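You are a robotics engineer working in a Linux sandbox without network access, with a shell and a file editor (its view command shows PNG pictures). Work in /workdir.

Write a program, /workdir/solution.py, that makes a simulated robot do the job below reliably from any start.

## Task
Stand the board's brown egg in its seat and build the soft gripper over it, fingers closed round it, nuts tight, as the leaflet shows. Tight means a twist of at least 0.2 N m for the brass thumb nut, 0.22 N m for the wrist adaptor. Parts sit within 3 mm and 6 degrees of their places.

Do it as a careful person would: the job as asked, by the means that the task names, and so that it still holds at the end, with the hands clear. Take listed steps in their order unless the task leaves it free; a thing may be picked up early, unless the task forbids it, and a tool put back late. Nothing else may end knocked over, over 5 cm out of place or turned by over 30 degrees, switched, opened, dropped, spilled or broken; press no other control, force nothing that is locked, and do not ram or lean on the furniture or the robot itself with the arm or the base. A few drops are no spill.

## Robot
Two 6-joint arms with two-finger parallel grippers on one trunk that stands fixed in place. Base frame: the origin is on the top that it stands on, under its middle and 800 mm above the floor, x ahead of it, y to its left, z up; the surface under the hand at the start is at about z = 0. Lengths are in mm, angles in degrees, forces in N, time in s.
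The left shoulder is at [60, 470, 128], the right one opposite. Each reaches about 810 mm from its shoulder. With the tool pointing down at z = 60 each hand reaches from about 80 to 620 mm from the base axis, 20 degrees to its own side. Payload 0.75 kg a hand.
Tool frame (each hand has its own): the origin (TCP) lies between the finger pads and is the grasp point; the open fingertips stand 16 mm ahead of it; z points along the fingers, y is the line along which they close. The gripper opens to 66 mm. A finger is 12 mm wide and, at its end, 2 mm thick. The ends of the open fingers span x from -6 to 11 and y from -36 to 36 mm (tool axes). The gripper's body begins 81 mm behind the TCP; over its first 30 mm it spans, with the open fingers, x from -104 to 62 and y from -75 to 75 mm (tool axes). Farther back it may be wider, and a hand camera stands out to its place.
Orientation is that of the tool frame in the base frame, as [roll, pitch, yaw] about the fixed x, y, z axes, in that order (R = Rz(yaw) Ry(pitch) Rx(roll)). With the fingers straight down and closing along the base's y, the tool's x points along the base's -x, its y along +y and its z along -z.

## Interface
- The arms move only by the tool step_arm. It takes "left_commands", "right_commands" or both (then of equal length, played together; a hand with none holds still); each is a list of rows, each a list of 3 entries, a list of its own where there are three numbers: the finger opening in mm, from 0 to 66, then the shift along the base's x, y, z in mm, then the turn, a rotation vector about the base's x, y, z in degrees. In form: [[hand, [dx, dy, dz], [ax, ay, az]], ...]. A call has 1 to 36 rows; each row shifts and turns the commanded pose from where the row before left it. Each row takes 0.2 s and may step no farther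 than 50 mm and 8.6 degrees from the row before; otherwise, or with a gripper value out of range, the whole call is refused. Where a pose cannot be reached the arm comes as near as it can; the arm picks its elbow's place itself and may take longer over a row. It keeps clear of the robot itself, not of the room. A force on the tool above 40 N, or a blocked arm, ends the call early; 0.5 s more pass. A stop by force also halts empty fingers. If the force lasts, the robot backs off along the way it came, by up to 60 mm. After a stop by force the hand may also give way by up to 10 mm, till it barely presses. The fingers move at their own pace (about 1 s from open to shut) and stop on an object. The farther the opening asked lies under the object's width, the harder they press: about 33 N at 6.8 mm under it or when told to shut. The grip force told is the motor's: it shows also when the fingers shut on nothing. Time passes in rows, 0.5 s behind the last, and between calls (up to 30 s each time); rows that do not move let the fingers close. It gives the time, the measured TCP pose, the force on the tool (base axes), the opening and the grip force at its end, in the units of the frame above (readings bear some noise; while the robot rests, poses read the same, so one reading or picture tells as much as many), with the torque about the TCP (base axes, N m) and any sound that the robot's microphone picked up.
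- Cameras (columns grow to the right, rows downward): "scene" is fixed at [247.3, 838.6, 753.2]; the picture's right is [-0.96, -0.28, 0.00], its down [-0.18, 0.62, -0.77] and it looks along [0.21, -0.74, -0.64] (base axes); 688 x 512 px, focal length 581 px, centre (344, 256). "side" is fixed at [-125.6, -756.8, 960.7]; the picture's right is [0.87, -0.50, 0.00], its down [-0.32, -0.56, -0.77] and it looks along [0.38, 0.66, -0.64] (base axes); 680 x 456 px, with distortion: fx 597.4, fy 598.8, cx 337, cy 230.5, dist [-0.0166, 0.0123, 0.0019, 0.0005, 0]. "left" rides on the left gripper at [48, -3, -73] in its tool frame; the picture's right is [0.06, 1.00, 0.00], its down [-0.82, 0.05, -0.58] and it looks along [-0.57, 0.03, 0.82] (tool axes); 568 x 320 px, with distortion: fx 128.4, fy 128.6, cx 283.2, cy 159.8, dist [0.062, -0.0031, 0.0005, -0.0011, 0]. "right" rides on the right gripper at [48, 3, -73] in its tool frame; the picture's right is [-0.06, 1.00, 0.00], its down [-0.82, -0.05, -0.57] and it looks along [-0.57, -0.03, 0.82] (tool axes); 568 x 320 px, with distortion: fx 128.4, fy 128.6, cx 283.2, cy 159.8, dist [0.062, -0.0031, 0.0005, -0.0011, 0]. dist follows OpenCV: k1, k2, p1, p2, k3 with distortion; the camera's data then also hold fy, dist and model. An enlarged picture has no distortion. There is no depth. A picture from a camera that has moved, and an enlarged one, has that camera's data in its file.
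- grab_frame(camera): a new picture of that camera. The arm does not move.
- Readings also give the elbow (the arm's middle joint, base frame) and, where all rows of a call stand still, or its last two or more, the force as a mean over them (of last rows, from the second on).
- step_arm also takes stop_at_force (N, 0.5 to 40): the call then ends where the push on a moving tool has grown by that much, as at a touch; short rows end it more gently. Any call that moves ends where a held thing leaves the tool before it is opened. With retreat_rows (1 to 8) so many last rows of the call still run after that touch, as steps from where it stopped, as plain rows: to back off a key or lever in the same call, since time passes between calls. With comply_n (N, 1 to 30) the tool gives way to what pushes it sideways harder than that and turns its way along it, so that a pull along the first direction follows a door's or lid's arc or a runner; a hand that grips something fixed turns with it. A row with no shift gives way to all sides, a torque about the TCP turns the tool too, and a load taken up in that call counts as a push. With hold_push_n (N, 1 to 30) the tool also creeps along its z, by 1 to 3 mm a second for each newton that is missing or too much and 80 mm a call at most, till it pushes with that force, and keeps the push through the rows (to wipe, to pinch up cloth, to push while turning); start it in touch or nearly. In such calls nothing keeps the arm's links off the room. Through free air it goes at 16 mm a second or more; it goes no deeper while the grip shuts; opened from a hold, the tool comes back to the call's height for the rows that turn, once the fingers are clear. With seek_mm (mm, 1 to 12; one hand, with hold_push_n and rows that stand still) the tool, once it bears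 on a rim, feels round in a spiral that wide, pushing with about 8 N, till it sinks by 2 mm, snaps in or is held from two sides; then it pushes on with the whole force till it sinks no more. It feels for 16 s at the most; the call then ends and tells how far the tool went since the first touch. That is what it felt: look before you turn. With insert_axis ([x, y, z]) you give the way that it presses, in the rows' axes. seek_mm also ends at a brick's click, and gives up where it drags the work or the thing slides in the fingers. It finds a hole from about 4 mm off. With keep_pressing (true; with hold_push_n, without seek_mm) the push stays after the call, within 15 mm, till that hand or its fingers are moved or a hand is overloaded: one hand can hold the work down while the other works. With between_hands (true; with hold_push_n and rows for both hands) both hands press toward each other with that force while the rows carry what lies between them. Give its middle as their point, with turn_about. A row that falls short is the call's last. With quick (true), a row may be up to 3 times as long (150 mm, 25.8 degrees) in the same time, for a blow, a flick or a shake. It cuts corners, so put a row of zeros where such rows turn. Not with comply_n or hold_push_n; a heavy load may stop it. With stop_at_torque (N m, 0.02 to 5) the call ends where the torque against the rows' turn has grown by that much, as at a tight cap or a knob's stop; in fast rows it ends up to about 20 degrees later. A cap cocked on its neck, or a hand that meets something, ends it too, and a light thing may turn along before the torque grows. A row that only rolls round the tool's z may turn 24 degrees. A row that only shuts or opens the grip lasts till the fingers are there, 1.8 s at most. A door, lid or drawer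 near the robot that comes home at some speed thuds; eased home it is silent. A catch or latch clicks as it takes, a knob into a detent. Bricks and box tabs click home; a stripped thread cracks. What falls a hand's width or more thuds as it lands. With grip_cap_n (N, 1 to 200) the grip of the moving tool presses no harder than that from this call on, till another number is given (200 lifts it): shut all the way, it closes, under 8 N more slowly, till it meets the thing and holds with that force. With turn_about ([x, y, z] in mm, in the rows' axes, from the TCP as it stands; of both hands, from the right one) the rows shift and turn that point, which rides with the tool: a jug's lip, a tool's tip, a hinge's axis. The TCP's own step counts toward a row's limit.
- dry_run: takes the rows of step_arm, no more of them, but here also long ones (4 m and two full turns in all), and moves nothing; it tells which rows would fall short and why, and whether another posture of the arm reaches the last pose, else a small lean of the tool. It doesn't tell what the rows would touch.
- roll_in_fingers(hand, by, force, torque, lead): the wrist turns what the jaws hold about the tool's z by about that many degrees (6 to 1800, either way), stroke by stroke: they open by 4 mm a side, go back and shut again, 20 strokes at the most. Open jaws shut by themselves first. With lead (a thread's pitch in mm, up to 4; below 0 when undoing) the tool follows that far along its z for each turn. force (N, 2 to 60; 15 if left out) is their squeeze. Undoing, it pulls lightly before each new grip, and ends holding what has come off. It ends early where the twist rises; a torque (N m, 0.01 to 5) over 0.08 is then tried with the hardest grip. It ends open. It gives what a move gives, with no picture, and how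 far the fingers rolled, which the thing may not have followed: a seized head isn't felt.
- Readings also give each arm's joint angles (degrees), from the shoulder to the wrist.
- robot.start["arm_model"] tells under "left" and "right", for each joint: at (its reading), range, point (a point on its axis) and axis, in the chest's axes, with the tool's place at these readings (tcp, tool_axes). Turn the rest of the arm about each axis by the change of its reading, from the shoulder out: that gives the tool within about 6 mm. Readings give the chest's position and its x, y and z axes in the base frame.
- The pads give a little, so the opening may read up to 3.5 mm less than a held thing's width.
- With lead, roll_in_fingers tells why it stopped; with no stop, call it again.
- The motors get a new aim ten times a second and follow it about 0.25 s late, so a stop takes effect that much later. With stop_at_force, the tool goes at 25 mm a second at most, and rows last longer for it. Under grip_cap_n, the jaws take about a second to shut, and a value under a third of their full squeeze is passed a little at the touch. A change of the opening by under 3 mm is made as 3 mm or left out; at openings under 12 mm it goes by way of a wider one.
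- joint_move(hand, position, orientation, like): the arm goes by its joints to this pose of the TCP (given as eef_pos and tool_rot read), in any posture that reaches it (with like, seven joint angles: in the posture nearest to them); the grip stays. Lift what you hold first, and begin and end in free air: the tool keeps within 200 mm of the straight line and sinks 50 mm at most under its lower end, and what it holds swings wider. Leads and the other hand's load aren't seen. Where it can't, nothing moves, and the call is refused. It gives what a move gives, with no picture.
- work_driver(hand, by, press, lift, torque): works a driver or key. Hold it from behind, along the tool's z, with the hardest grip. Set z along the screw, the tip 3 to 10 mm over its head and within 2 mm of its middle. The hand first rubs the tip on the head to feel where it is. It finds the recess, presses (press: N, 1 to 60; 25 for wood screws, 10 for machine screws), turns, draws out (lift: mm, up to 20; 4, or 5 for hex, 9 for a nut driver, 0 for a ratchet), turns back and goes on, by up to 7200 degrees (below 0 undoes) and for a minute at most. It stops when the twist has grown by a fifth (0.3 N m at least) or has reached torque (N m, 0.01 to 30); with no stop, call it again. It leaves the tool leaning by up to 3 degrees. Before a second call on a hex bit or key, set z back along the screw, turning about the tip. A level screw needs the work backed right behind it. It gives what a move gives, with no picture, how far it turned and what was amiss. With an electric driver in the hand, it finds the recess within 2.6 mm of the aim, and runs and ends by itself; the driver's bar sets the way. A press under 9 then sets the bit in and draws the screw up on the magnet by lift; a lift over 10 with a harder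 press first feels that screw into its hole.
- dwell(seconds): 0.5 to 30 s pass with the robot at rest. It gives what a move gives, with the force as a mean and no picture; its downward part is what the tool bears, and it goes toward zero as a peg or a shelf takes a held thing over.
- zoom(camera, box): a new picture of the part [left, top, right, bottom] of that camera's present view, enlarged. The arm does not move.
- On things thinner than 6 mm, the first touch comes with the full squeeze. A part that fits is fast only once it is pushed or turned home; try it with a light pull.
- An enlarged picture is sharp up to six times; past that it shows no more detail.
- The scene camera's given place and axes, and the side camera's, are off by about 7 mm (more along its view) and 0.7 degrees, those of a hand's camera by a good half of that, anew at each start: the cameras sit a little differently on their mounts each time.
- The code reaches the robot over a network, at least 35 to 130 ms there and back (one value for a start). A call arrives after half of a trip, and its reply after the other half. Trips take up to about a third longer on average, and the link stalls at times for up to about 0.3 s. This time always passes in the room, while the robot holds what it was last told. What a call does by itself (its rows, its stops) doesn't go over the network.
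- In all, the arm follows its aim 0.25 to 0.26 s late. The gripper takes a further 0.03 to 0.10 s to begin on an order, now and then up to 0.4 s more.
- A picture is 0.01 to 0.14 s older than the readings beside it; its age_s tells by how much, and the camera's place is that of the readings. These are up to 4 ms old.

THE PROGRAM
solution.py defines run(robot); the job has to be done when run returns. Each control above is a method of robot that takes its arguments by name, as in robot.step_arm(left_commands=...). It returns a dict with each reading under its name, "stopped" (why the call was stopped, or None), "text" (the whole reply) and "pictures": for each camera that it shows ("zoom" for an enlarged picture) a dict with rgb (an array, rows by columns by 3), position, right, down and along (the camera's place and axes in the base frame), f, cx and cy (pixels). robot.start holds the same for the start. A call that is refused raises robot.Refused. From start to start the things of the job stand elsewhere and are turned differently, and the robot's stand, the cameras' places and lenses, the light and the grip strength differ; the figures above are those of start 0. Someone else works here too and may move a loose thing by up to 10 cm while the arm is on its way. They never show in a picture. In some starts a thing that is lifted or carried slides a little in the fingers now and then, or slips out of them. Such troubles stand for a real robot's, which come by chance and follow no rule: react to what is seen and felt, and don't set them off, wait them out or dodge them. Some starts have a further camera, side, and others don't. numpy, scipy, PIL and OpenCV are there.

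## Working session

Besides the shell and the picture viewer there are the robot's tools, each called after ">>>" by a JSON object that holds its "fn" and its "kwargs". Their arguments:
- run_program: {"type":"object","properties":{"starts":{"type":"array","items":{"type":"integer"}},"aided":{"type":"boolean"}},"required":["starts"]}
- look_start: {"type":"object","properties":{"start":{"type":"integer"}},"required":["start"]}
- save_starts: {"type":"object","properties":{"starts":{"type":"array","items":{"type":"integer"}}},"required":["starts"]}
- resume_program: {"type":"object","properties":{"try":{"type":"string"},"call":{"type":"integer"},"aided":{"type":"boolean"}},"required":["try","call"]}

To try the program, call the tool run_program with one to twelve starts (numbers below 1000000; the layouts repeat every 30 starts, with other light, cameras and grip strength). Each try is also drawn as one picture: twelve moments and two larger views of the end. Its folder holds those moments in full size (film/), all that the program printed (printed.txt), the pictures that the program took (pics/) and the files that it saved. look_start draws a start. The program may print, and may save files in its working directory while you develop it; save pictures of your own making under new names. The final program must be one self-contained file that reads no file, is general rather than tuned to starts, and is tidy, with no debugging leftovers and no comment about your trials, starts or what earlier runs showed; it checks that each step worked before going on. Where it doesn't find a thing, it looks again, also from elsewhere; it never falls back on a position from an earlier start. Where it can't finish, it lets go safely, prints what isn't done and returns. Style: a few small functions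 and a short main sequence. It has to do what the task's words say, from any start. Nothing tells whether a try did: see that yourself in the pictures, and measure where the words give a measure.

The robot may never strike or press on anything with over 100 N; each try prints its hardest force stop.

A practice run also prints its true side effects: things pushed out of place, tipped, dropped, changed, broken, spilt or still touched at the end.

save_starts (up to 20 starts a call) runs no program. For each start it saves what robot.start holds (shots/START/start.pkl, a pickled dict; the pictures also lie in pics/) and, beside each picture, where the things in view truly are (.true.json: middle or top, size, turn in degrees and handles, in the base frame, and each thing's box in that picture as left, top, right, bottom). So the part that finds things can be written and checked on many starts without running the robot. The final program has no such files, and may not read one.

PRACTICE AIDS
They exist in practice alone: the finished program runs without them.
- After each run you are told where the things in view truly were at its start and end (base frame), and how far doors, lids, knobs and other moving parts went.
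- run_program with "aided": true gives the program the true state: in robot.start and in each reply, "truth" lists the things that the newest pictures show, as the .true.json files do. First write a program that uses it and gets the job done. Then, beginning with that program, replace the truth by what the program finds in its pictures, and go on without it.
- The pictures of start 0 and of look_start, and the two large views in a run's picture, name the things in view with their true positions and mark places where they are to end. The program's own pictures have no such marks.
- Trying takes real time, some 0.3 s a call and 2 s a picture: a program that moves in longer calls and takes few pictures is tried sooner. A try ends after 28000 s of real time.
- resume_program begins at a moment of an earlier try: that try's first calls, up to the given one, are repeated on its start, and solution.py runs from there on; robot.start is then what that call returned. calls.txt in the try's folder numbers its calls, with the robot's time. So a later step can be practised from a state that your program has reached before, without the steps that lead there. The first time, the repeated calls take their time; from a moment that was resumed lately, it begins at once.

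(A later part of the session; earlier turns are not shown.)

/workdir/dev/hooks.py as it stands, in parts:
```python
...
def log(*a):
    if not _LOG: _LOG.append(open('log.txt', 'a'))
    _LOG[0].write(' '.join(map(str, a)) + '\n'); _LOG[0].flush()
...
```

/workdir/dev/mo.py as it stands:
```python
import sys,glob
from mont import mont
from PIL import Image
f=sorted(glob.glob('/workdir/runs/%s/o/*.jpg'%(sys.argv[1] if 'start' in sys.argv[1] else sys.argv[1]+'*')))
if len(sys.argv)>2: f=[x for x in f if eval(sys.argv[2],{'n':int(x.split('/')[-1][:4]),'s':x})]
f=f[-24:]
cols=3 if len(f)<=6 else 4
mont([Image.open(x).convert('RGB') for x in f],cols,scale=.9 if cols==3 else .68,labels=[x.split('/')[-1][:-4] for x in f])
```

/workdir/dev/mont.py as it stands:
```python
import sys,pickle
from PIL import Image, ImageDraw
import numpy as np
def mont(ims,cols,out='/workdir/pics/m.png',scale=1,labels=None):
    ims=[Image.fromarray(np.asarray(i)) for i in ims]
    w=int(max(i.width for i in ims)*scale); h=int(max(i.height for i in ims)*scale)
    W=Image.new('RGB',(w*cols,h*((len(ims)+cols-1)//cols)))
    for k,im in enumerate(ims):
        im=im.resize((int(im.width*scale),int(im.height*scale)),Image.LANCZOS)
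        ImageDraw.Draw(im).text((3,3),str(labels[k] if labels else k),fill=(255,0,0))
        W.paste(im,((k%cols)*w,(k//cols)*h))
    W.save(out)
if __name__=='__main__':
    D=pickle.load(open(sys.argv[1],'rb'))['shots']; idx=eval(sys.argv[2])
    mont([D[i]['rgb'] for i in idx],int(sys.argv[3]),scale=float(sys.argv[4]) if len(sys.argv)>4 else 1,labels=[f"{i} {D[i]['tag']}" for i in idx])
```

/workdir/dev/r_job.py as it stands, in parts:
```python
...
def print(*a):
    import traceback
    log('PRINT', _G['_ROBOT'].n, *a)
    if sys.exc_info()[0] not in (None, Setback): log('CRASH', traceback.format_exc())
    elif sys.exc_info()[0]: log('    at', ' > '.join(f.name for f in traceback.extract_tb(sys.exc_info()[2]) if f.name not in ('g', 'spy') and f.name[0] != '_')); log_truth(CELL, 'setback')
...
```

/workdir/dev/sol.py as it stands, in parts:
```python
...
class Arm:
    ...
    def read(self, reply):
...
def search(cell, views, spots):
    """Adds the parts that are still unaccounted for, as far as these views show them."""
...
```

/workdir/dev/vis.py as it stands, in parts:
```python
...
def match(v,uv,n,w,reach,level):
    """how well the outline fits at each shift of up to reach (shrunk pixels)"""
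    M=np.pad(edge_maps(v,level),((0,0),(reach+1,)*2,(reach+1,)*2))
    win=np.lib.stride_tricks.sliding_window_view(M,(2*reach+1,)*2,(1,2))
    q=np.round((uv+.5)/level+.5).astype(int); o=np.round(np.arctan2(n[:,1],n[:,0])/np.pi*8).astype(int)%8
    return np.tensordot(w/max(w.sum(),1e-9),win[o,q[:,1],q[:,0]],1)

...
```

```bash
cd /workdir/runs; awk '/^FIT ring 1/{p=1} /^FIT ring 3/{p=0} p' 047_start97/log.txt | grep -vE "see .* (stand|board|palm|finger) True|identify|KEY" | sed -E 's/TRUTH.*/TRUTH/' | cut -c1-200 | awk 'NR<=200' | grep -E "ring|press|PRINT|pinch|enter|align|lead|holds|misfit|SOUND" | sed -E 's/ doubt .*//' | head -120
```

```text
FIT ring 1
easiest calls 1443-1443 t 1633 cpu 1.8 ring [121.1  56.9   5.3] tilt 178 left theta 170 tilt 9 rest None
   see 1450 left ring True score 0.87 seen 89 sur 0 step [-0.1  0.9  0.  -1.   0.7  0. ]
confirm ring calls 1443-1450 t 1650 cpu 2.5 [121.4  56.6   3.2] tilt 180
easiest calls 1450-1450 t 1650 cpu 0.5 ring [121.4  56.6   3.2] tilt 180 left theta 170 tilt 10 rest None
   see 1454 left ring True score 0.87 seen 110 sur 0 step [ 0.1 -0.2 -0.1  0.   0.2  0. ]
   see 1459 left ring True score 0.87 seen 126 sur 0 step [-0.1  0.  -0.2  0.1  0.3 -0. ]
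    pinch 1461-1462 [-1.2 -0.4  1.  -0.4  0.5  0.8] w 12.2 q [ 31.6  34.3  76.3  13.7  63.2 133.1]
pick ring calls 1450-1462 t 1662 cpu 0.8 back 50 width 12.2 off [ 1.5  0.1 -0.8  0.3 -0.6 -0.7]
   see 1466 left ring True score 0.80 seen 168 sur 2 step [-1.2 -0.7 -0.8 -0.1 -1.5  0. ]
   see 1470 left ring True score 0.74 seen 108 sur 0 step [ 0.   0.  -0.2 -0.2  0.1  0. ]
   see 1473 left ring True score 0.76 seen 121 sur 0 step [ 0.   0.  -0.2  0.  -0.4  0. ]
bring calls 1466-1475 t 1680 cpu 1.0 
    holds 1475 False short 22.1 misfit 22.1 mm 0.6 deg
   see 1476 left ring True score 0.74 seen 142 sur 0 step [ 0.   0.  -0.1 -0.1  0.   0. ]
   see 1477 scene ring True score 0.72 seen 39 sur 0 step [ 0.1  0.1 -0.3  0.4 -0.1 -0. ]
   see 1478 side ring True score 0.75 seen 33 sur 1 step [-0.  -0.1  0.2 -0.4  0.3  0. ]
   see 1489 left ring True score 0.73 seen 142 sur 0 step [ 0.   0.  -0.  -0.1 -0.3  0. ]
   see 1490 scene ring True score 0.70 seen 39 sur 2 step [-0.1 -0.  -0.2  0.1 -0.1  0. ]
   see 1491 side ring True score 0.72 seen 33 sur 4 step [-0.1 -0.2  0.2 -0.3  0.1  0. ]
   see 1502 left ring True score 0.72 seen 142 sur 1 step [ 0.1  0.1 -0.  -0.  -0.1  0. ]
   see 1503 scene ring True score 0.71 seen 39 sur 1 step [-0.   0.  -0.2  0.1  0.   0. ]
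   see 1504 side ring True score 0.75 seen 33 sur 1 step [-0.   0.  -0.1 -0.1  0.2 -0. ]
    align 1475-1514 [-0.2  0.3 -1.  -2.2  0.7  1. ]
    enter False -0.0,0.2,-0.4|0  -0.0,0.1,1.4|-0  0.1,-0.2,2.6|2  0.1,-0.1,2.8|0  0.2,0.4,2.8|1  0.6,0.5,3.8|2  0.6,0.5,4.1|-1  0.3,0.3,4.4|1  0.2,0.0,4.8|3  0.1,-0.3,5.3|0  -0.0,-0.4,5.4|-1  0.1,-0.2
    press 1527 3 {'seek_mm': 3} went [ 2.4 -1.8 -8.3] err [ 1.8  2.3 -8.3 -2.8  1.1  1.5] F [-2.1  1.9  2. ] mean [0.46, -0.9, 5.95] w 12.2 t 6.8 (left hand): it sank and bears again, or is held from 
    press 1528 7 {} went [ 0.1  0.2 -0.8] err [ 2.   2.2 -7.6 -3.4  1.5  1.6] F [ 0.9 -1.7  9.3] mean [0.55, -1.56, 8.31] w 12.2 t 1.8 
    press 1529 7 {} went [ 0.5 -0.5 -0.8] err [ 2.3  2.9 -6.9 -3.7  1.6  1.7] F [ 1.6 -0.6  8.4] mean [0.52, -1.48, 9.21] w 12.2 t 1.7 
    press 1530 7 {} went [ 0.4  0.3 -2.6] err [ 2.7  2.8 -4.3 -3.7  1.8  1.7] F [ 1.2 -2.4  6.8] mean [1.18, -1.68, 8.67] w 12.2 t 1.8 
    press 1531 7 {} went [-0.2 -0.4 -1.3] err [ 2.3  3.2 -3.  -3.9  1.8  1.8] F [ 1.8 -1.7  8.4] mean [0.53, -1.69, 9.14] w 10.9 t 1.8 
    press 1532 7 {} went [ 0.3 -0.3 -1.1] err [ 2.5  3.6 -2.  -4.2  1.8  1.9] F [ 2.  -2.7  6.6] mean [1.11, -2.03, 8.38] w 10.9 t 1.8 
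    press 1533 7 {} went [-0.2 -0.1 -3.6] err [ 2.2  3.7  1.7 -4.2  1.7  1.6] F [-0.7  0.9  5.2] mean [0.79, -1.69, 7.55] w 13.1 t 2.3 
    press 1534 10 {} went [-0.   0.3 -0.4] err [ 2.2  3.5  2.  -4.7  1.7  1.7] F [-1.2  1.5 11.8] mean [-0.28, -0.19, 11.15] w 13.1 t 1.8 
    press 1535 1 {} went [0.1 0.3 0.3] err [ 2.4  3.1  1.8 -4.2  1.6  1.5] F [-1.4  2.9  5. ] mean [-1.32, 2.47, 5.33] w 13.1 t 3.0 
   see 1536 left ring True score 0.48 seen 121 sur 14 / score 0.54 seen 124 sur 5 / score 0.59 seen 114 sur 4 step [-0.   2.4  6.4 -1.7 10.7  0. ]
    holds 1536 False short -8.3 misfit 10.3 mm 13.6 deg
    holds 1543 False short 19.9 misfit 20.0 mm 0.3 deg
   see 1544 left ring False score 0.45 seen 155 sur 1 / score 0.50 seen 140 sur 8 / score 0.45 seen 153 sur 0 step [-1.2 -0.2  2.7  2.9 -0.5 -0. ]
insert calls 1475-1544 SETBACK the ring has slipped
PRINT 1544 Once more: the ring has slipped.
    at fit > insert > align > align > watch > watch > check_load
   see 1556 left ring False score 0.41 seen 177 sur 4 / score 0.49 seen 164 sur 6 / score 0.43 seen 136 sur 9 step [  1.1  -2.6   1.9  13.9 -20.4  -0. ]
   see 1559 left ring False score 0.37 seen 132 sur 3 / score 0.50 seen 120 sur 7 / score 0.54 seen 105 sur 6 step [ -5.3  -5.5  -2.5 -12.6   8.3  -0. ]
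   see 1562 left ring False score 0.40 seen 140 sur 3 / score 0.51 seen 125 sur 7 / score 0.54 seen 116 sur 9 step [ -1.2  -3.    8.6  13.7 -17.1   0. ]
bring calls 1556-1564 t 1764 cpu 2.8 
easiest calls 1573-1573 t 1772 cpu 1.7 ring [-95.3 165.1   4. ] tilt 176 left theta 170 tilt 6 rest None
   see 1579 left ring True score 0.80 seen 117 sur 2 step [-0.4 -1.2  0.  -1.6  2.1  0. ]
confirm ring calls 1573-1579 t 1779 cpu 2.9 [-87.9 169.2   8.1] tilt 90
easiest calls 1579-1579 t 1779 cpu 0.5 ring [-87.9 169.2   8.1] tilt 90 left theta 30 tilt 60 rest None
   see 1584 left ring True score 0.82 seen 160 sur 12 step [-2.1 -1.5 -1.6  0.3  1.4  0. ]
   see 1589 left ring True score 0.82 seen 171 sur 10 step [ 0.9  0.1  0.7  0.6 -0.2 -0. ]
    pinch 1591-1593 [-0.8  0.3 -1.7  0.7  0.4 -0.3] w 10.9 q [ 78.1  12.9 138.4 -62.2  68.1 145.5]
pick ring calls 1579-1593 t 1800 cpu 0.7 back 50 width 10.9 off [ 0.3  0.2 -1.8  0.8 -0.2  0.1]
   see 1597 left ring True score 0.80 seen 176 sur 1 step [ 0.  -0.1 -0.4  1.1  0.3  0. ]
   see 1600 left ring True score 0.83 seen 119 sur 0 step [-0.  -0.  -0.5  0.   0.2 -0. ]
   see 1603 left ring True score 0.82 seen 123 sur 0 step [-0.  -0.  -0.3  0.1  0.1 -0. ]
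bring calls 1597-1605 t 1811 cpu 0.9 
    holds 1605 False short 21.3 misfit 21.4 mm 1.2 deg
   see 1606 left ring True score 0.82 seen 145 sur 0 step [-0.  -0.  -0.2 -0.1  0.1 -0. ]
   see 1607 scene ring True score 0.86 seen 71 sur 1 step [-0.   0.1 -0.3  0.3 -0.5 -0. ]
   see 1608 side ring None  step []
   see 1612 left ring True score 0.83 seen 144 sur 0 step [-0.  -0.1 -0.  -0.2  0.2 -0. ]
   see 1613 scene ring True score 0.84 seen 72 sur 2 step [ 0.1 -0.1 -0.2  0.3 -0.3  0. ]
   see 1614 side ring None  step []
   see 1625 left ring True score 0.82 seen 146 sur 0 step [-0.  -0.  -0.  -0.4  0.2 -0. ]
   see 1626 scene ring True score 0.85 seen 71 sur 1 step [ 0.   0.1  0.4  0.2 -0.4 -0. ]
   see 1627 side ring None  step []
    align 1605-1637 [-0.6 -1.1  2.9 -0.1 -2.  -0.4]
    enter True 0.3,-0.7,-2.2|0  0.6,-0.4,-3.4|1  0.1,-0.2,-3.9|-1  -1.1,0.1,-3.8|2  -0.8,1.1,-3.9|-1  -0.2,0.1,-4.3|1  -0.3,-0.1,-4.5|2  -0.5,0.0,-5.1|1  0.5,1.0,-9.3|-1
    press 1647 9 {} went [ -0.6  -0.  -12.6] err [ 0.3  1.5  0.2 -0.6  0.6 -0.6] F [ 2.3 -1.8  8.8] mean [3.29, -3.94, 4.23] w 14.4 t 1.8 
    press 1648 9 {} went [-0.1 -0.1 -1.5] err [ 0.1  1.5 -1.1 -0.9  1.  -0.7] F [ 2.3 -1.2  9.7] mean [1.89, -1.83, 9.19] w 14.4 t 1.8 
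    press 1649 9 {} went [ 0.1 -0.2 -1.2] err [-0.1  1.4 -2.3 -1.   1.2 -0.8] F [ 0.9  0.4 10.9] mean [1.08, -0.58, 10.21] w 14.4 t 1.8 
    press 1650 9 {} went [ 0.1 -0.1  0. ] err [-0.2  1.3 -2.3 -1.2  1.4 -0.6] F [0.7 0.6 9.6] mean [0.12, -0.29, 11.02] w 14.4 t 1.7 
    press 1651 12 {} went [ 0.  -0.3 -0.2] err [-0.6  1.1 -2.4 -1.5  1.6 -0.7] F [-0.2  2.  14.7] mean [-0.32, 1.32, 13.31] w 14.4 t 1.8 
    press 1652 1 {} went [-0.1  0.3  0.4] err [-0.2  1.3 -2.1 -1.   1.2 -0.7] F [-0.7  0.1  3.6] mean [-1.27, -0.17, 4.9] w 14.4 t 3.0 
   see 1653 left ring True score 0.76 seen 115 sur 1 step [ 0.1  0.  -0.   0.6 -0.2 -0. ]
    holds 1653 True short -1.3 misfit 1.4 mm 1.5 deg
   see 1661 left ring True score 0.80 seen 107 sur 4 step [-0.1 -0.2 -0.8 -5.1  0.4  0. ]
   see 1664 left ring True score 0.84 seen 109 sur 15 step [-0.1 -0.2  1.3  4.2  1.5 -0. ]
    misfit 0.5 mm 2.2 deg [-0.2 -0.2  0.5 -1.9  1.1 -0. ]
inspect ring calls 1659-1664 t 1863 cpu 1.5 
FIT ring 2
easiest calls 1664-1664 t 1863 cpu 1.5 ring [ -63.2 -253.3    5.9] tilt 7 left theta 40 tilt 34 rest None
   see 1670 left ring True score 0.87 seen 93 sur 1 step [-1.2  0.4 -0.4  0.9  0.5 -0. ]
confirm ring calls 1664-1670 t 1871 cpu 2.5 [ -63.  -255.8    3.7] tilt 0
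easiest calls 1670-1670 t 1871 cpu 0.6 ring [ -63.  -255.8    3.7] tilt 0 left theta 30 tilt 30 rest None
   see 1674 left ring True score 0.87 seen 118 sur 0 step [ 0.2 -0.2  0.2 -0.3 -0.2  0. ]
   see 1679 left ring True score 0.86 seen 142 sur 2 step [-0.2 -0.4  0.3 -0.5 -0.3 -0. ]
    pinch 1681-1685 [ 3.7  2.6  1.3  0.7  0.3 -0.6] w 11.5 q [ 65.5  53.8  43.1  10.8  55.2 -11.8]
pick ring calls 1670-1685 t 1886 cpu 0.7 back 50 width 11.5 off [-0.5 -0.1  1.8 -0.4 -0.8 -0.4]
   see 1689 left ring True score 0.75 seen 145 sur 1 step [-0.2  0.4  1.1  2.2  0.8  0. ]
   see 1692 left ring True score 0.79 seen 84 sur 0 step [-0.1  0.3  0.1 -0.2  0.3  0. ]
   see 1695 left ring True score 0.76 seen 96 sur 0 step [-0.1  0.3  0.2 -0.1  0.1  0. ]
bring calls 1689-1697 t 1896 cpu 0.8 
    holds 1697 False short 21.7 misfit 21.7 mm 0.4 deg
   see 1698 left ring True score 0.72 seen 120 sur 1 step [-0.1  0.4  0.3  0.2 -0.2  0. ]
   see 1699 scene ring True score 0.83 seen 56 sur 0 step [ 0.1 -0.1 -0.1  0.4 -0.2 -0. ]
   see 1700 side ring True score 0.85 seen 26 sur 1 step [ 0.   0.2 -0.1  0.2  0.4  0. ]
   see 1708 left ring True score 0.66 seen 116 sur 7 step [-0.   0.2  0.   2.7  0.4  0. ]
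   see 1709 scene ring True score 0.82 seen 57 sur 1 step [ 0.1 -0.2 -0.1 -0.3 -0.3  0. ]
   see 1710 side ring True score 0.84 seen 26 sur 1 step [ 0.   0.  -0.1 -0.3  0.2  0. ]
   see 1721 left ring True score 0.66 seen 115 sur 3 step [-0.   0.1  0.   1.7  0.   0. ]
   see 1722 scene ring True score 0.82 seen 57 sur 0 step [ 0.1 -0.   0.  -0.3 -0.3  0. ]
   see 1723 side ring True score 0.84 seen 26 sur 1 step [ 0.  -0.  -0.1 -0.3  0.2  0. ]
    align 1697-1724 [-0.4 -0.3  0.4  0.6 -0.5 -0.3]
    enter False -0.6,-0.4,0.4|-2  -0.9,-0.0,-2.2|2  -0.9,-0.1,-2.7|1  -0.9,0.1,-3.2|1  -0.7,0.3,-3.4|-1  -0.0,-0.6,-3.2|2  -0.2,-0.1,-3.8|2  -0.1,0.1,-4.2|1  -0.0,0.2,-4.2|1  0.4,0.1,-4.6|2  0.6,0.1,-
    press 1737 3 {'seek_mm': 3} went [-0.6  1.2 -7.2] err [ 0.6  1.  10.1 -1.3 -0.3 -0.2] F [ 0.1 -0.1  2.2] mean [1.09, -1.66, 5.93] w 11.5 t 12.3 (left hand): it sank and bears again, or is held fro
    press 1738 7 {} went [ 0.5 -1.  -0.3] err [ 0.6 -0.5  9.9 -2.5 -0.5 -0.3] F [ 0.4 -0.8  8.2] mean [0.11, -0.32, 7.01] w 11.5 t 1.7 
    press 1739 10 {} went [ 0.8 -0.7 -3.3] err [ 0.9 -1.8  6.6 -3.2 -0.7 -0.4] F [ 0.3 -0.9  9.6] mean [0.05, -0.18, 9.72] w 11.5 t 1.8 
    press 1740 10 {} went [ 0.3 -0.2 -3.2] err [ 1.  -2.3  3.5 -3.5 -0.7 -0.5] F [-1.7 -1.4  9. ] mean [-0.42, 0.2, 10.33] w 11.8 t 1.8 
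    press 1741 10 {} went [-0.2  0.2 -5.8] err [ 0.9 -2.1 -2.3 -3.5 -0.8 -0.7] F [-0.9  0.1 11. ] mean [-0.18, 0.32, 10.12] w 9.6 t 1.8 
    press 1742 10 {} went [ 0.2 -0.1 -0.2] err [ 1.1 -2.4 -2.5 -3.8 -0.9 -0.7] F [-1.3  0.5 12.9] mean [-1.14, 1.64, 11.81] w 9.6 t 1.8 
    press 1743 1 {} went [-0.1  0.5  0.2] err [ 1.2 -1.7 -2.4 -3.1 -0.8 -0.5] F [-0.8  0.8  3.1] mean [-0.29, 0.43, 4.68] w 9.3 t 3.0 
   see 1744 left ring True score 0.35 seen 31 sur 3 / score 0.59 seen 52 sur 5 step [-0.4  2.  -4.7 -1.8  1.   0. ]
    holds 1744 True short -7.1 misfit 7.3 mm 4.8 deg
   see 1752 left ring False score 0.54 seen 74 sur 24 / score 0.62 seen 129 sur 16 step [ 0.3 11.6 -4.1 -3.2 -6.3  1. ]
   see 1755 left ring False score 0.47 seen 93 sur 22 / score 0.47 seen 98 sur 13 step [  3.4   4.4   0.7 -15.3   0.9   0.5]
   see 1758 left ring False score 0.41 seen 85 sur 22 / score 0.48 seen 97 sur 13 step [ 0.4  9.9 -1.4 -7.8 -4.5  0.9]
   see 1761 left ring False score 0.44 seen 107 sur 9 / score 0.54 seen 105 sur 8 step [-3.2  7.2 -1.7 -7.   3.6  0.7]
    misfit 0.0 mm 0.0 deg [-0.  0. -0. -0.  0.  0.]
```

```bash
cd /workdir/dev; export OMP_NUM_THREADS=1; python3 mo.py 047_start97 '(1490<n<1546 or 1700<n<1772 or 1810<n<1850) and "ring" in s and "confirm" not in s'
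```

```text
(no output)
```

View /workdir/pics/m.png

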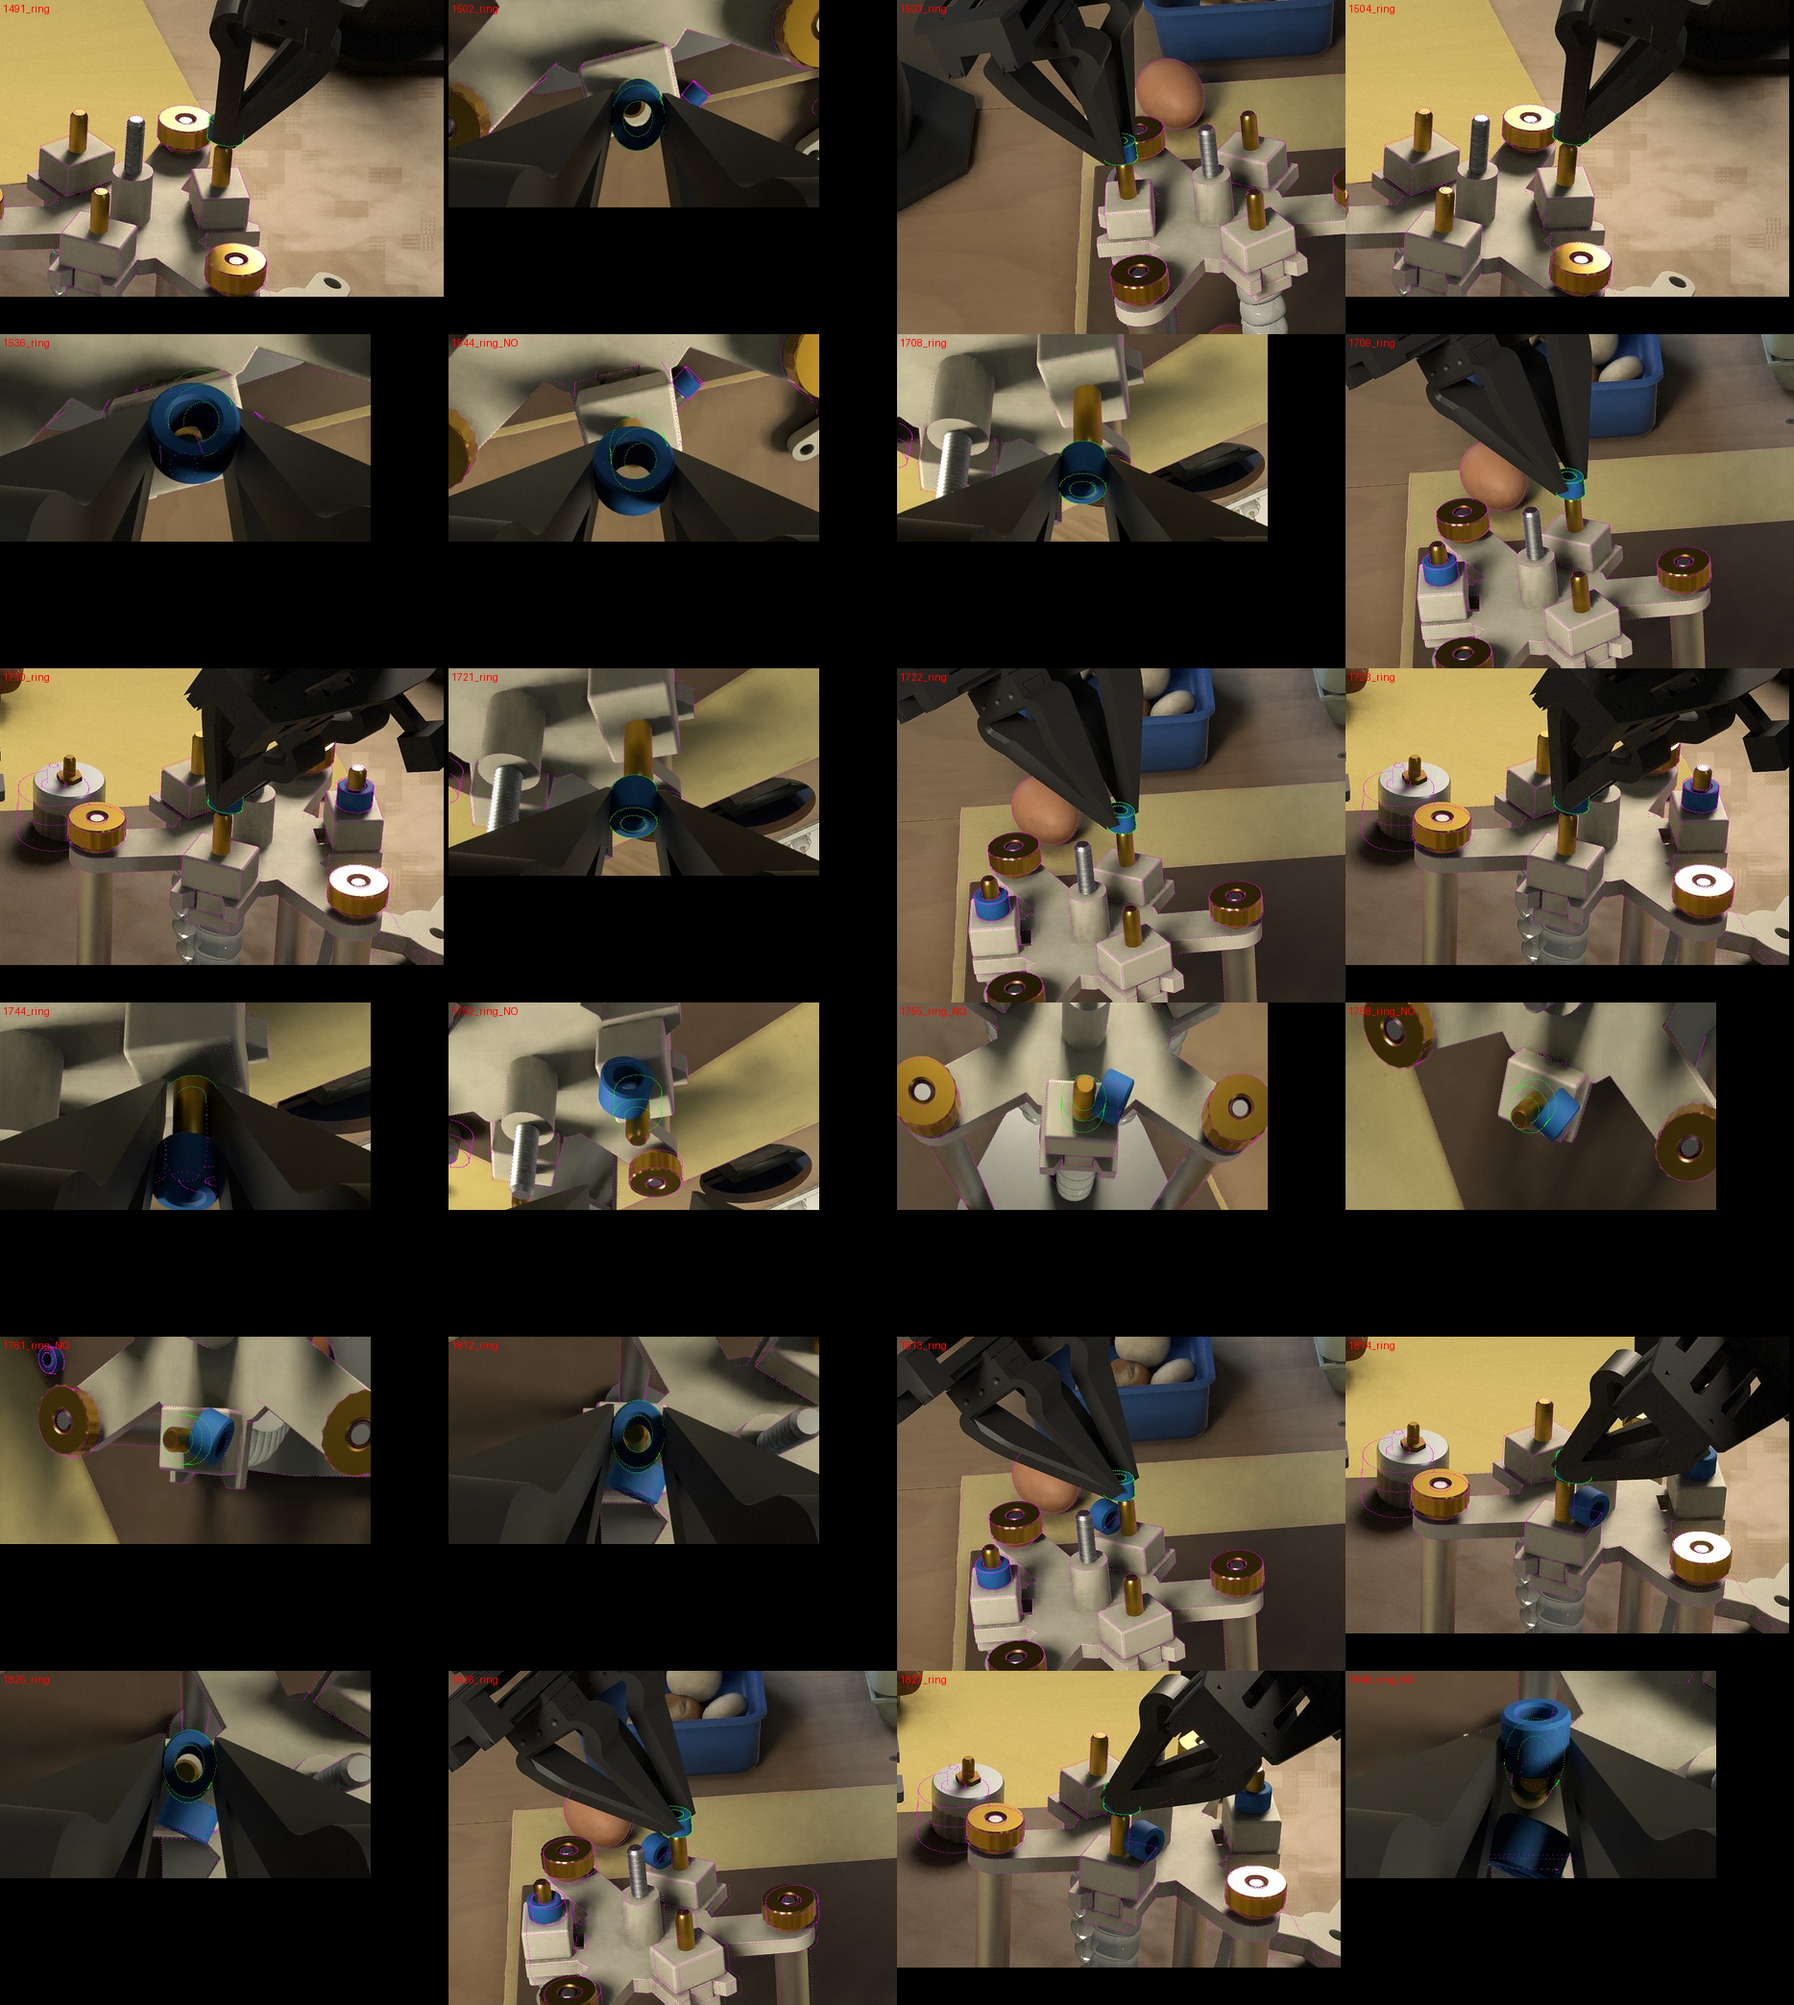

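```bash
cd /workdir/runs; python3 - <<'E'
import glob,re
for d in sorted(glob.glob('0[34]*_start*')):
    try: L=open(d+'/log.txt').read().split('\n')
    except: continue
    on=False;out=''
    for l in L:
        if l.startswith('pick ring') and 'width' in l:
            if out: print(out)
            out=d[:12]+' w '+re.search(r'width (\S+)',l)[1]+':'; on=True
        elif l.startswith('pick') or l.startswith('FIT'):
            on=False
        elif on:
            m=re.match(r'\s+press \d+ (\d+) (\{.*\}) went \[(.*?)\] err \[(.*?)\].* w (\S+) t',l)
            if m: out+=' %s%s>%.0f(w%s)'%(m[1],'s' if 'seek' in m[2] else '',abs(float(m[4].split()[2])),m[5][:4])
            if l.strip().startswith('enter'): out+=' E'+l.split()[1][0]
            if l.strip().startswith('misfit'): out+=' '+l.strip()[:22]
            if l.startswith('PRINT'): out+=' !'+l[20:50]
    if out: print(out[:260])
E
```

```text
041_start1 w 10.7: ET 3>15(w9.6) 3>14(w9.6) 3>14(w9.6) 3>13(w9.6) 8>12(w9.6) 8>12(w9.6) 8>12(w9.6) 14>11(w9.6) 14>10(w9.6) 14>10(w9.6) 14>9(w9.6) 14>8(w9.6) 14>4(w14.1) misfit 3.9 mm 3.8 deg  misfit 0.5 mm 4.6 deg 
043_start62 w 12.8: EF 3s>0(w14.5) 9>2(w14.5) 9>3(w14.5) 9>3(w14.5) 17>5(w14.5) 17>5(w14.5) ET 9>2(w14.5) 9>4(w14.5) 9>5(w14.5) 17>5(w14.5) misfit 1.1 mm 1.4 deg 
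043_start65 w 12.2: EF 3s>10(w12.5) 7>8(w12.5) 7>7(w12.5) 7>2(w14.5) 7>4(w14.5) 7>4(w14.5) 7>4(w14.5) 15>4(w14.5) 15>4(w14.5) ET 7>7(w14.5) 7>6(w14.5) 7>5(w14.5) 15>5(w14.5) ET 7>8(w14.5) 7>7(w14.5) 7>6(w14.5) 7>6(w14.5) 15>6(w14.5) 15>6(w14.5) ! the ring does not go home. ! there is no room for the ring ! there is no room for the ring
043_start65 w 12.5: ET 7>8(w14.5) 7>6(w14.5) 7>3(w14.5) 7>1(w14.5) 7>3(w14.5) 7>5(w14.5) 15>6(w14.5) 15>6(w14.5) ET 7>5(w14.5) 7>1(w14.5) 7>1(w14.5) 7>2(w14.5) 7>4(w14.5) 7>6(w14.9) 15>6(w14.5) 15>6(w14.5) ET 7>5(w14.5) 7>4(w14.5) 7>5(w14.5) 7>5(w14.5) 7>5(w14.5) 15>6(w14.5) ! the ring does not go home. ! there is no room for the ring ! there is no room for the ring
043_start65 w 12.5: EF 3s>2(w14.5) 7>2(w14.5) 15>2(w14.5) misfit 0.4 mm 2.3 deg 
043_start69 w 12.0: ET 7>1(w14.5) 7>0(w14.5) 7>1(w14.5) 7>2(w14.5) 7>2(w14.5) 7>2(w14.5) 15>3(w14.5) 15>3(w14.5) ET 7>0(w14.5) 7>1(w14.5) 7>2(w14.5) 7>2(w14.5) 15>2(w14.5) EF 3s>13(w14.5) 7>12(w14.5) 7>12(w14.5) 7>12(w14.5) 15>7(w14.8) 15>1(w14.5) 15>1(w14.5) ! the ring does not go home. ! there is no room for the ring ! there is no room for the ring
043_start69 w 11.8: EF 3s>1(w15.0) 7>2(w15.0) 7>3(w15.0) 7>3(w15.0) 15>3(w15.0) misfit 0.8 mm 1.6 deg 
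043_start73 w 9.9: ET 7>14(w10.2) 7>13(w9.9) 7>12(w10.2) 15>10(w10.2) 15>9(w10.2) 15>1(w10.2) 15>7(w11.7) 15>7(w11.7) ! the ring has slipped.
043_start73 w 10.2: EF 3s>12(w10.2) 9>11(w10.2) 9>11(w10.2) 9>10(w10.2) 17>7(w10.2) 17>6(w10.5) 17>6(w8.4) 17>6(w8.4) ! the ring has slipped.
043_start73 w 10.8: EF 3s>1(w14.7) 11>3(w14.7) 11>4(w14.7) 11>4(w14.7) 19>4(w14.7) ET 11>1(w14.7) 11>3(w14.7) 11>3(w14.7) 11>3(w14.7) 19>4(w14.7) 19>4(w14.7) ET 11>1(w14.4) 11>3(w14.4) 11>3(w14.4) 19>3(w14.4) ! the ring does not go home.
043_start73 w 10.2: ET 7>12(w10.2) 7>10(w10.2) 7>9(w10.2) 15>8(w10.2) 15>7(w10.2) 15>6(w10.5) ET 7>14(w10.2) 7>11(w10.2) 7>11(w10.2) 7>11(w10.2) 15>8(w10.2) 15>0(w14.1) 15>2(w12.9) ET 7>9(w12.3) 7>8(w12.3) 7>8(w12.3) 15>7(w12.3) !: the ring does not go home. !
043_start79 w 10.0: EF 3s>1(w14.2) 7>2(w14.2) 7>3(w14.2) 7>3(w14.2) 15>4(w14.5) 15>4(w14.5) EF 3s>10(w14.5) 7>9(w14.5) 7>8(w14.5) 7>7(w14.5) 7>6(w14.5) 7>5(w14.5) 7>5(w14.5) 15>2(w14.5) 15>2(w14.5) 15>3(w14.5) 15>3(w14.5) ET 7>14(w14.5) 7>12(w14.5) 7>12(w14.5) 7>11(w14.5) 15>10(w14.5) 15>7(w14.5) 15>3(w14.5) 15>3(w14.5) ! the ring does not go home. ! there is no room for the ring ! there is no room for the ring
043_start79 w 10.2: ET 9>14(w10.2) 9>12(w10.2) 9>12(w10.2) 17>3(w14.2) 17>4(w14.2) 17>5(w14.2) 17>4(w14.2) ET 9>13(w14.2) 9>10(w14.2) 9>9(w14.2) 9>9(w14.2) 17>8(w14.2) 17>7(w14.5) 17>6(w14.5) 17>6(w14.5) misfit 3.6 mm 1.0 deg  !: the ring does not sit right.
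043_start79 w 14.8: 11>4(w14.8) 11>6(w14.8) 11>6(w15.0) 11>6(w15.0) 11>6(w15.0) 19>6(w15.2) ET 11>3(w14.5) 11>5(w14.5) 11>6(w14.5) 11>7(w14.5) 11>7(w14.5) 11>7(w14.5) 19>8(w14.5) 19>8(w14.5) 19>8(w14.5) misfit 12.9 mm 15.7 de !: the ring does not sit right.
043_start79 w 14.5: ET 7>3(w14.5) 7>2(w14.5) 7>1(w14.5) 7>1(w14.5) 15>0(w14.5) 15>0(w14.5) ET 7>13(w14.5) 7>11(w14.5) 7>10(w14.5) 7>10(w14.5) 15>9(w14.5) 15>8(w14.5) 15>6(w14.5) 15>7(w14.5) misfit 1.8 mm 1.2 deg 
043_start80 w 9.4: ET 7>14(w9.4) 7>4(w14.0) 7>5(w14.0) 7>6(w14.0) 7>6(w14.0) 15>6(w14.0) misfit 0.7 mm 0.9 deg 
043_start80 w 9.2: EF 3s>1(w14.0) 7>0(w14.2) 7>1(w14.0) 7>1(w14.0) 15>1(w14.0) ET 7>5(w14.0) 7>1(w14.0) 7>3(w14.0) 7>3(w14.0) 7>3(w14.0) 15>4(w14.0) 15>4(w14.0) misfit 1.4 mm 0.7 deg 
043_start80 w 9.2: ET 7>6(w14.0) 7>4(w14.0) 7>1(w14.0) 7>1(w14.0) 7>1(w14.0) 15>2(w14.0) 15>3(w14.0) 15>3(w14.0) ET 7>3(w14.0) 7>18(w14.0) 7>18(w14.0) 15>18(w14.0) ET 7>2(w14.0) 7>18(w14.0) 7>20(w14.0) 7>20(w14.0) 15>20(w14.0) ! the ring does not go home.
043_start80 w 9.8: ET 9>13(w9.4) 9>11(w10.7) 9>2(w14.6) 9>4(w14.6) 9>4(w14.6) 17>4(w14.7) 17>5(w14.7) 17>5(w14.7) 17>6(w14.7) 17>7(w14.7) 17>7(w14.7) ET 9>3(w14.3) 9>5(w14.3) 9>6(w14.3) 9>6(w14.3) 17>6(w14.3) 17>8(w14.3) 17>7(w14.3) ET 9>11(w14.2) 9>8(w14.2) 9>8(w14.2) 9>8(w14.2) 17>7(w14.2) 17>7(w14.2) !: the ring does not go home.
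043_start80 w 9.1: ET 11>11(w9.1) 11>8(w9.1) 11>8(w9.1) 19>7(w9.1) 19>7(w9.1) ET 11>11(w9.1) 11>8(w9.1) 11>8(w9.1) 11>8(w9.1) 19>7(w9.1) 19>7(w9.1) ET 11>11(w9.1) 11>8(w9.1) 11>8(w9.1) 19>7(w9.2) 19>7(w9.1) !: the ring does not go home.
043_start88 w 9.2: EF 3s>3(w14.0) 7>3(w14.0) 15>3(w14.2) 15>3(w14.0) ET 7>0(w14.0) 7>1(w14.0) 7>3(w14.0) 7>3(w14.0) 15>3(w14.2) 15>3(w14.2) misfit 0.4 mm 1.6 deg 
043_start88 w 9.2: ! the ring lies wrongly in the 
043_start88 w 9.0: ET 9>14(w9.0) 9>11(w9.0) 9>11(w9.0) 9>11(w9.0) 17>11(w9.0) 17>10(w9.0) ET 9>14(w9.0) 9>11(w9.0) 9>9(w9.0) 9>10(w9.0) 17>10(w9.0) ET 9>13(w9.0) 9>11(w9.0) 9>10(w9.0) 17>10(w9.0) 17>10(w9.0) ! the ring does not go home.
043_start88 w 9.2: ET 11>14(w9.0) 11>10(w9.0) 11>10(w9.0) 19>10(w9.0) 19>9(w9.0) ET 11>13(w9.0) 11>9(w9.0) 11>9(w9.0) 11>9(w9.0) 19>8(w9.0) 19>8(w9.0) 19>7(w9.0) 19>7(w9.0) 19>5(w9.2) 19>4(w9.2) ET 11>9(w9.0) 11>7(w9.0) 11>7(w9.0) 19>6(w9.0) 19>5(w9.0) 19>5(w9
047_start103 w 12.5: ET 7>0(w14.4) 7>2(w14.4) 7>3(w14.4) 7>3(w14.4) 7>3(w14.4) 10>3(w14.6) 1>3(w14.4) misfit 0.6 mm 1.1 deg 
047_start103 w 11.1: EF 3s>12(w11.3) 7>11(w11.3) 10>10(w11.3) 10>8(w11.3) 10>4(w11.8) 10>3(w14.3) 10>3(w14.3) 1>2(w14.4) misfit 0.8 mm 0.8 deg 
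047_start103 w 12.5: ET 9>10(w14.3) 9>5(w14.4) 9>1(w14.4) 9>3(w14.4) 9>3(w14.4) 12>3(w14.4) 1>3(w14.4) misfit 0.7 mm 0.8 deg 
047_start112 w 11.0: ET 7>0(w14.5) 7>2(w14.5) 7>3(w14.5) 7>3(w14.5) 10>3(w14.5) 1>3(w14.5) misfit 0.8 mm 1.5 deg 
047_start112 w 11.6: ET 9>1(w14.5) 9>0(w14.5) 9>1(w14.5) 9>2(w14.5) 9>2(w14.5) 12>2(w14.5) 1>2(w14.5) misfit 0.2 mm 3.1 deg 
047_start112 w 15.1: 1>26(w14.5) !: the left hand met something.
047_start112 w 14.5: EF 3s>15(w13.3) 11>14(w13.6) 11>7(w13.6) 11>6(w13.3) 11>6(w13.3) 14>6(w13.3) 1>9(w13.6) misfit 22.1 mm 2.8 deg !: the ring does not sit right.
047_start115 w 12.2: EF 3s>2(w14.9) 7>3(w14.9) 7>4(w14.9) 7>4(w14.9) 10>4(w14.9) 1>4(w14.9) misfit 0.6 mm 1.0 deg 
047_start115 w 12.7: EF 3s>3(w15.4) 7>3(w15.4) 10>3(w15.4) 1>2(w15.4) misfit 0.5 mm 1.0 deg 
047_start115 w 11.1: EF 3s>1(w14.3) 7>1(w14.3) 7>2(w14.6) 7>3(w14.3) 7>3(w14.6) 10>3(w14.6) 1>3(w14.6) misfit 0.5 mm 2.9 deg 
047_start119 w 11.8: EF 3s>1(w14.6) 7>1(w14.3) 10>2(w14.3) 1>1(w14.3) misfit 0.6 mm 1.8 deg 
047_start119 w 12.7: EF 3s>1(w15.5) 7>1(w15.5) 7>2(w15.5) 7>2(w15.5) 10>2(w15.5) 1>2(w15.5) misfit 0.4 mm 0.6 deg 
047_start119 w 10.8: ET 7>0(w14.6) 7>1(w14.6) 7>2(w14.6) 7>2(w14.6) 7>2(w14.6) 10>2(w14.6) 1>2(w14.6) misfit 0.9 mm 1.7 deg 
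047_start97 w 12.2: EF 3s>8(w12.2) 7>8(w12.2) 7>7(w12.2) 7>4(w12.2) 7>3(w10.9) 7>2(w10.9) 7>2(w13.1) 10>2(w13.1) 1>2(w13.1) !: the ring has slipped.
047_start97 w 10.9: ET 9>0(w14.4) 9>1(w14.4) 9>2(w14.4) 9>2(w14.4) 12>2(w14.4) 1>2(w14.4) misfit 0.5 mm 2.2 deg 
047_start97 w 11.5: EF 3s>10(w11.5) 7>10(w11.5) 10>7(w11.5) 10>4(w11.8) 10>2(w9.6) 10>2(w9.6) 1>2(w9.3) misfit 0.0 mm 0.0 deg  !: the ring does not sit right. !: the ring is not where it was
047_start97 w 11.8: EF 3s>12(w11.2) 11>11(w11.5) 11>10(w11.5) 11>7(w11.2) 11>3(w11.2) 11>1(w11.2) 11>2(w11.2) 14>2(w11.2) 1>2(w11.5) !: the ring has slipped.
047_start97 w 11.5: ET 7>10(w14.4) 7>9(w14.4) 7>9(w14.4) 10>8(w14.4) 10>7(w14.4) 10>4(w14.4) 10>2(w14.4) 10>2(w14.7) 10>2(w14.4) 1>2(w14.7) misfit 0.7 mm 1.4 deg 
047_start99 w 12.2: EF 3s>2(w14.3) 7>2(w14.3) 10>2(w14.3) 1>2(w14.3) 1>2(w14.3) 1>2(w14.3) misfit 0.6 mm 2.0 deg 
047_start99 w 12.2: EF 3s>5(w14.6) 7>1(w14.6) 7>3(w14.6) 7>3(w14.6) 10>3(w14.6) 1>3(w14.6) 1>3(w14.6) 1>3(w14.6) misfit 0.2 mm 1.6 deg 
047_start99 w 13.0: EF 3s>2(w14.6) 7>2(w14.6) 10>3(w14.6) 1>3(w14.6) misfit 0.5 mm 1.6 deg 
```

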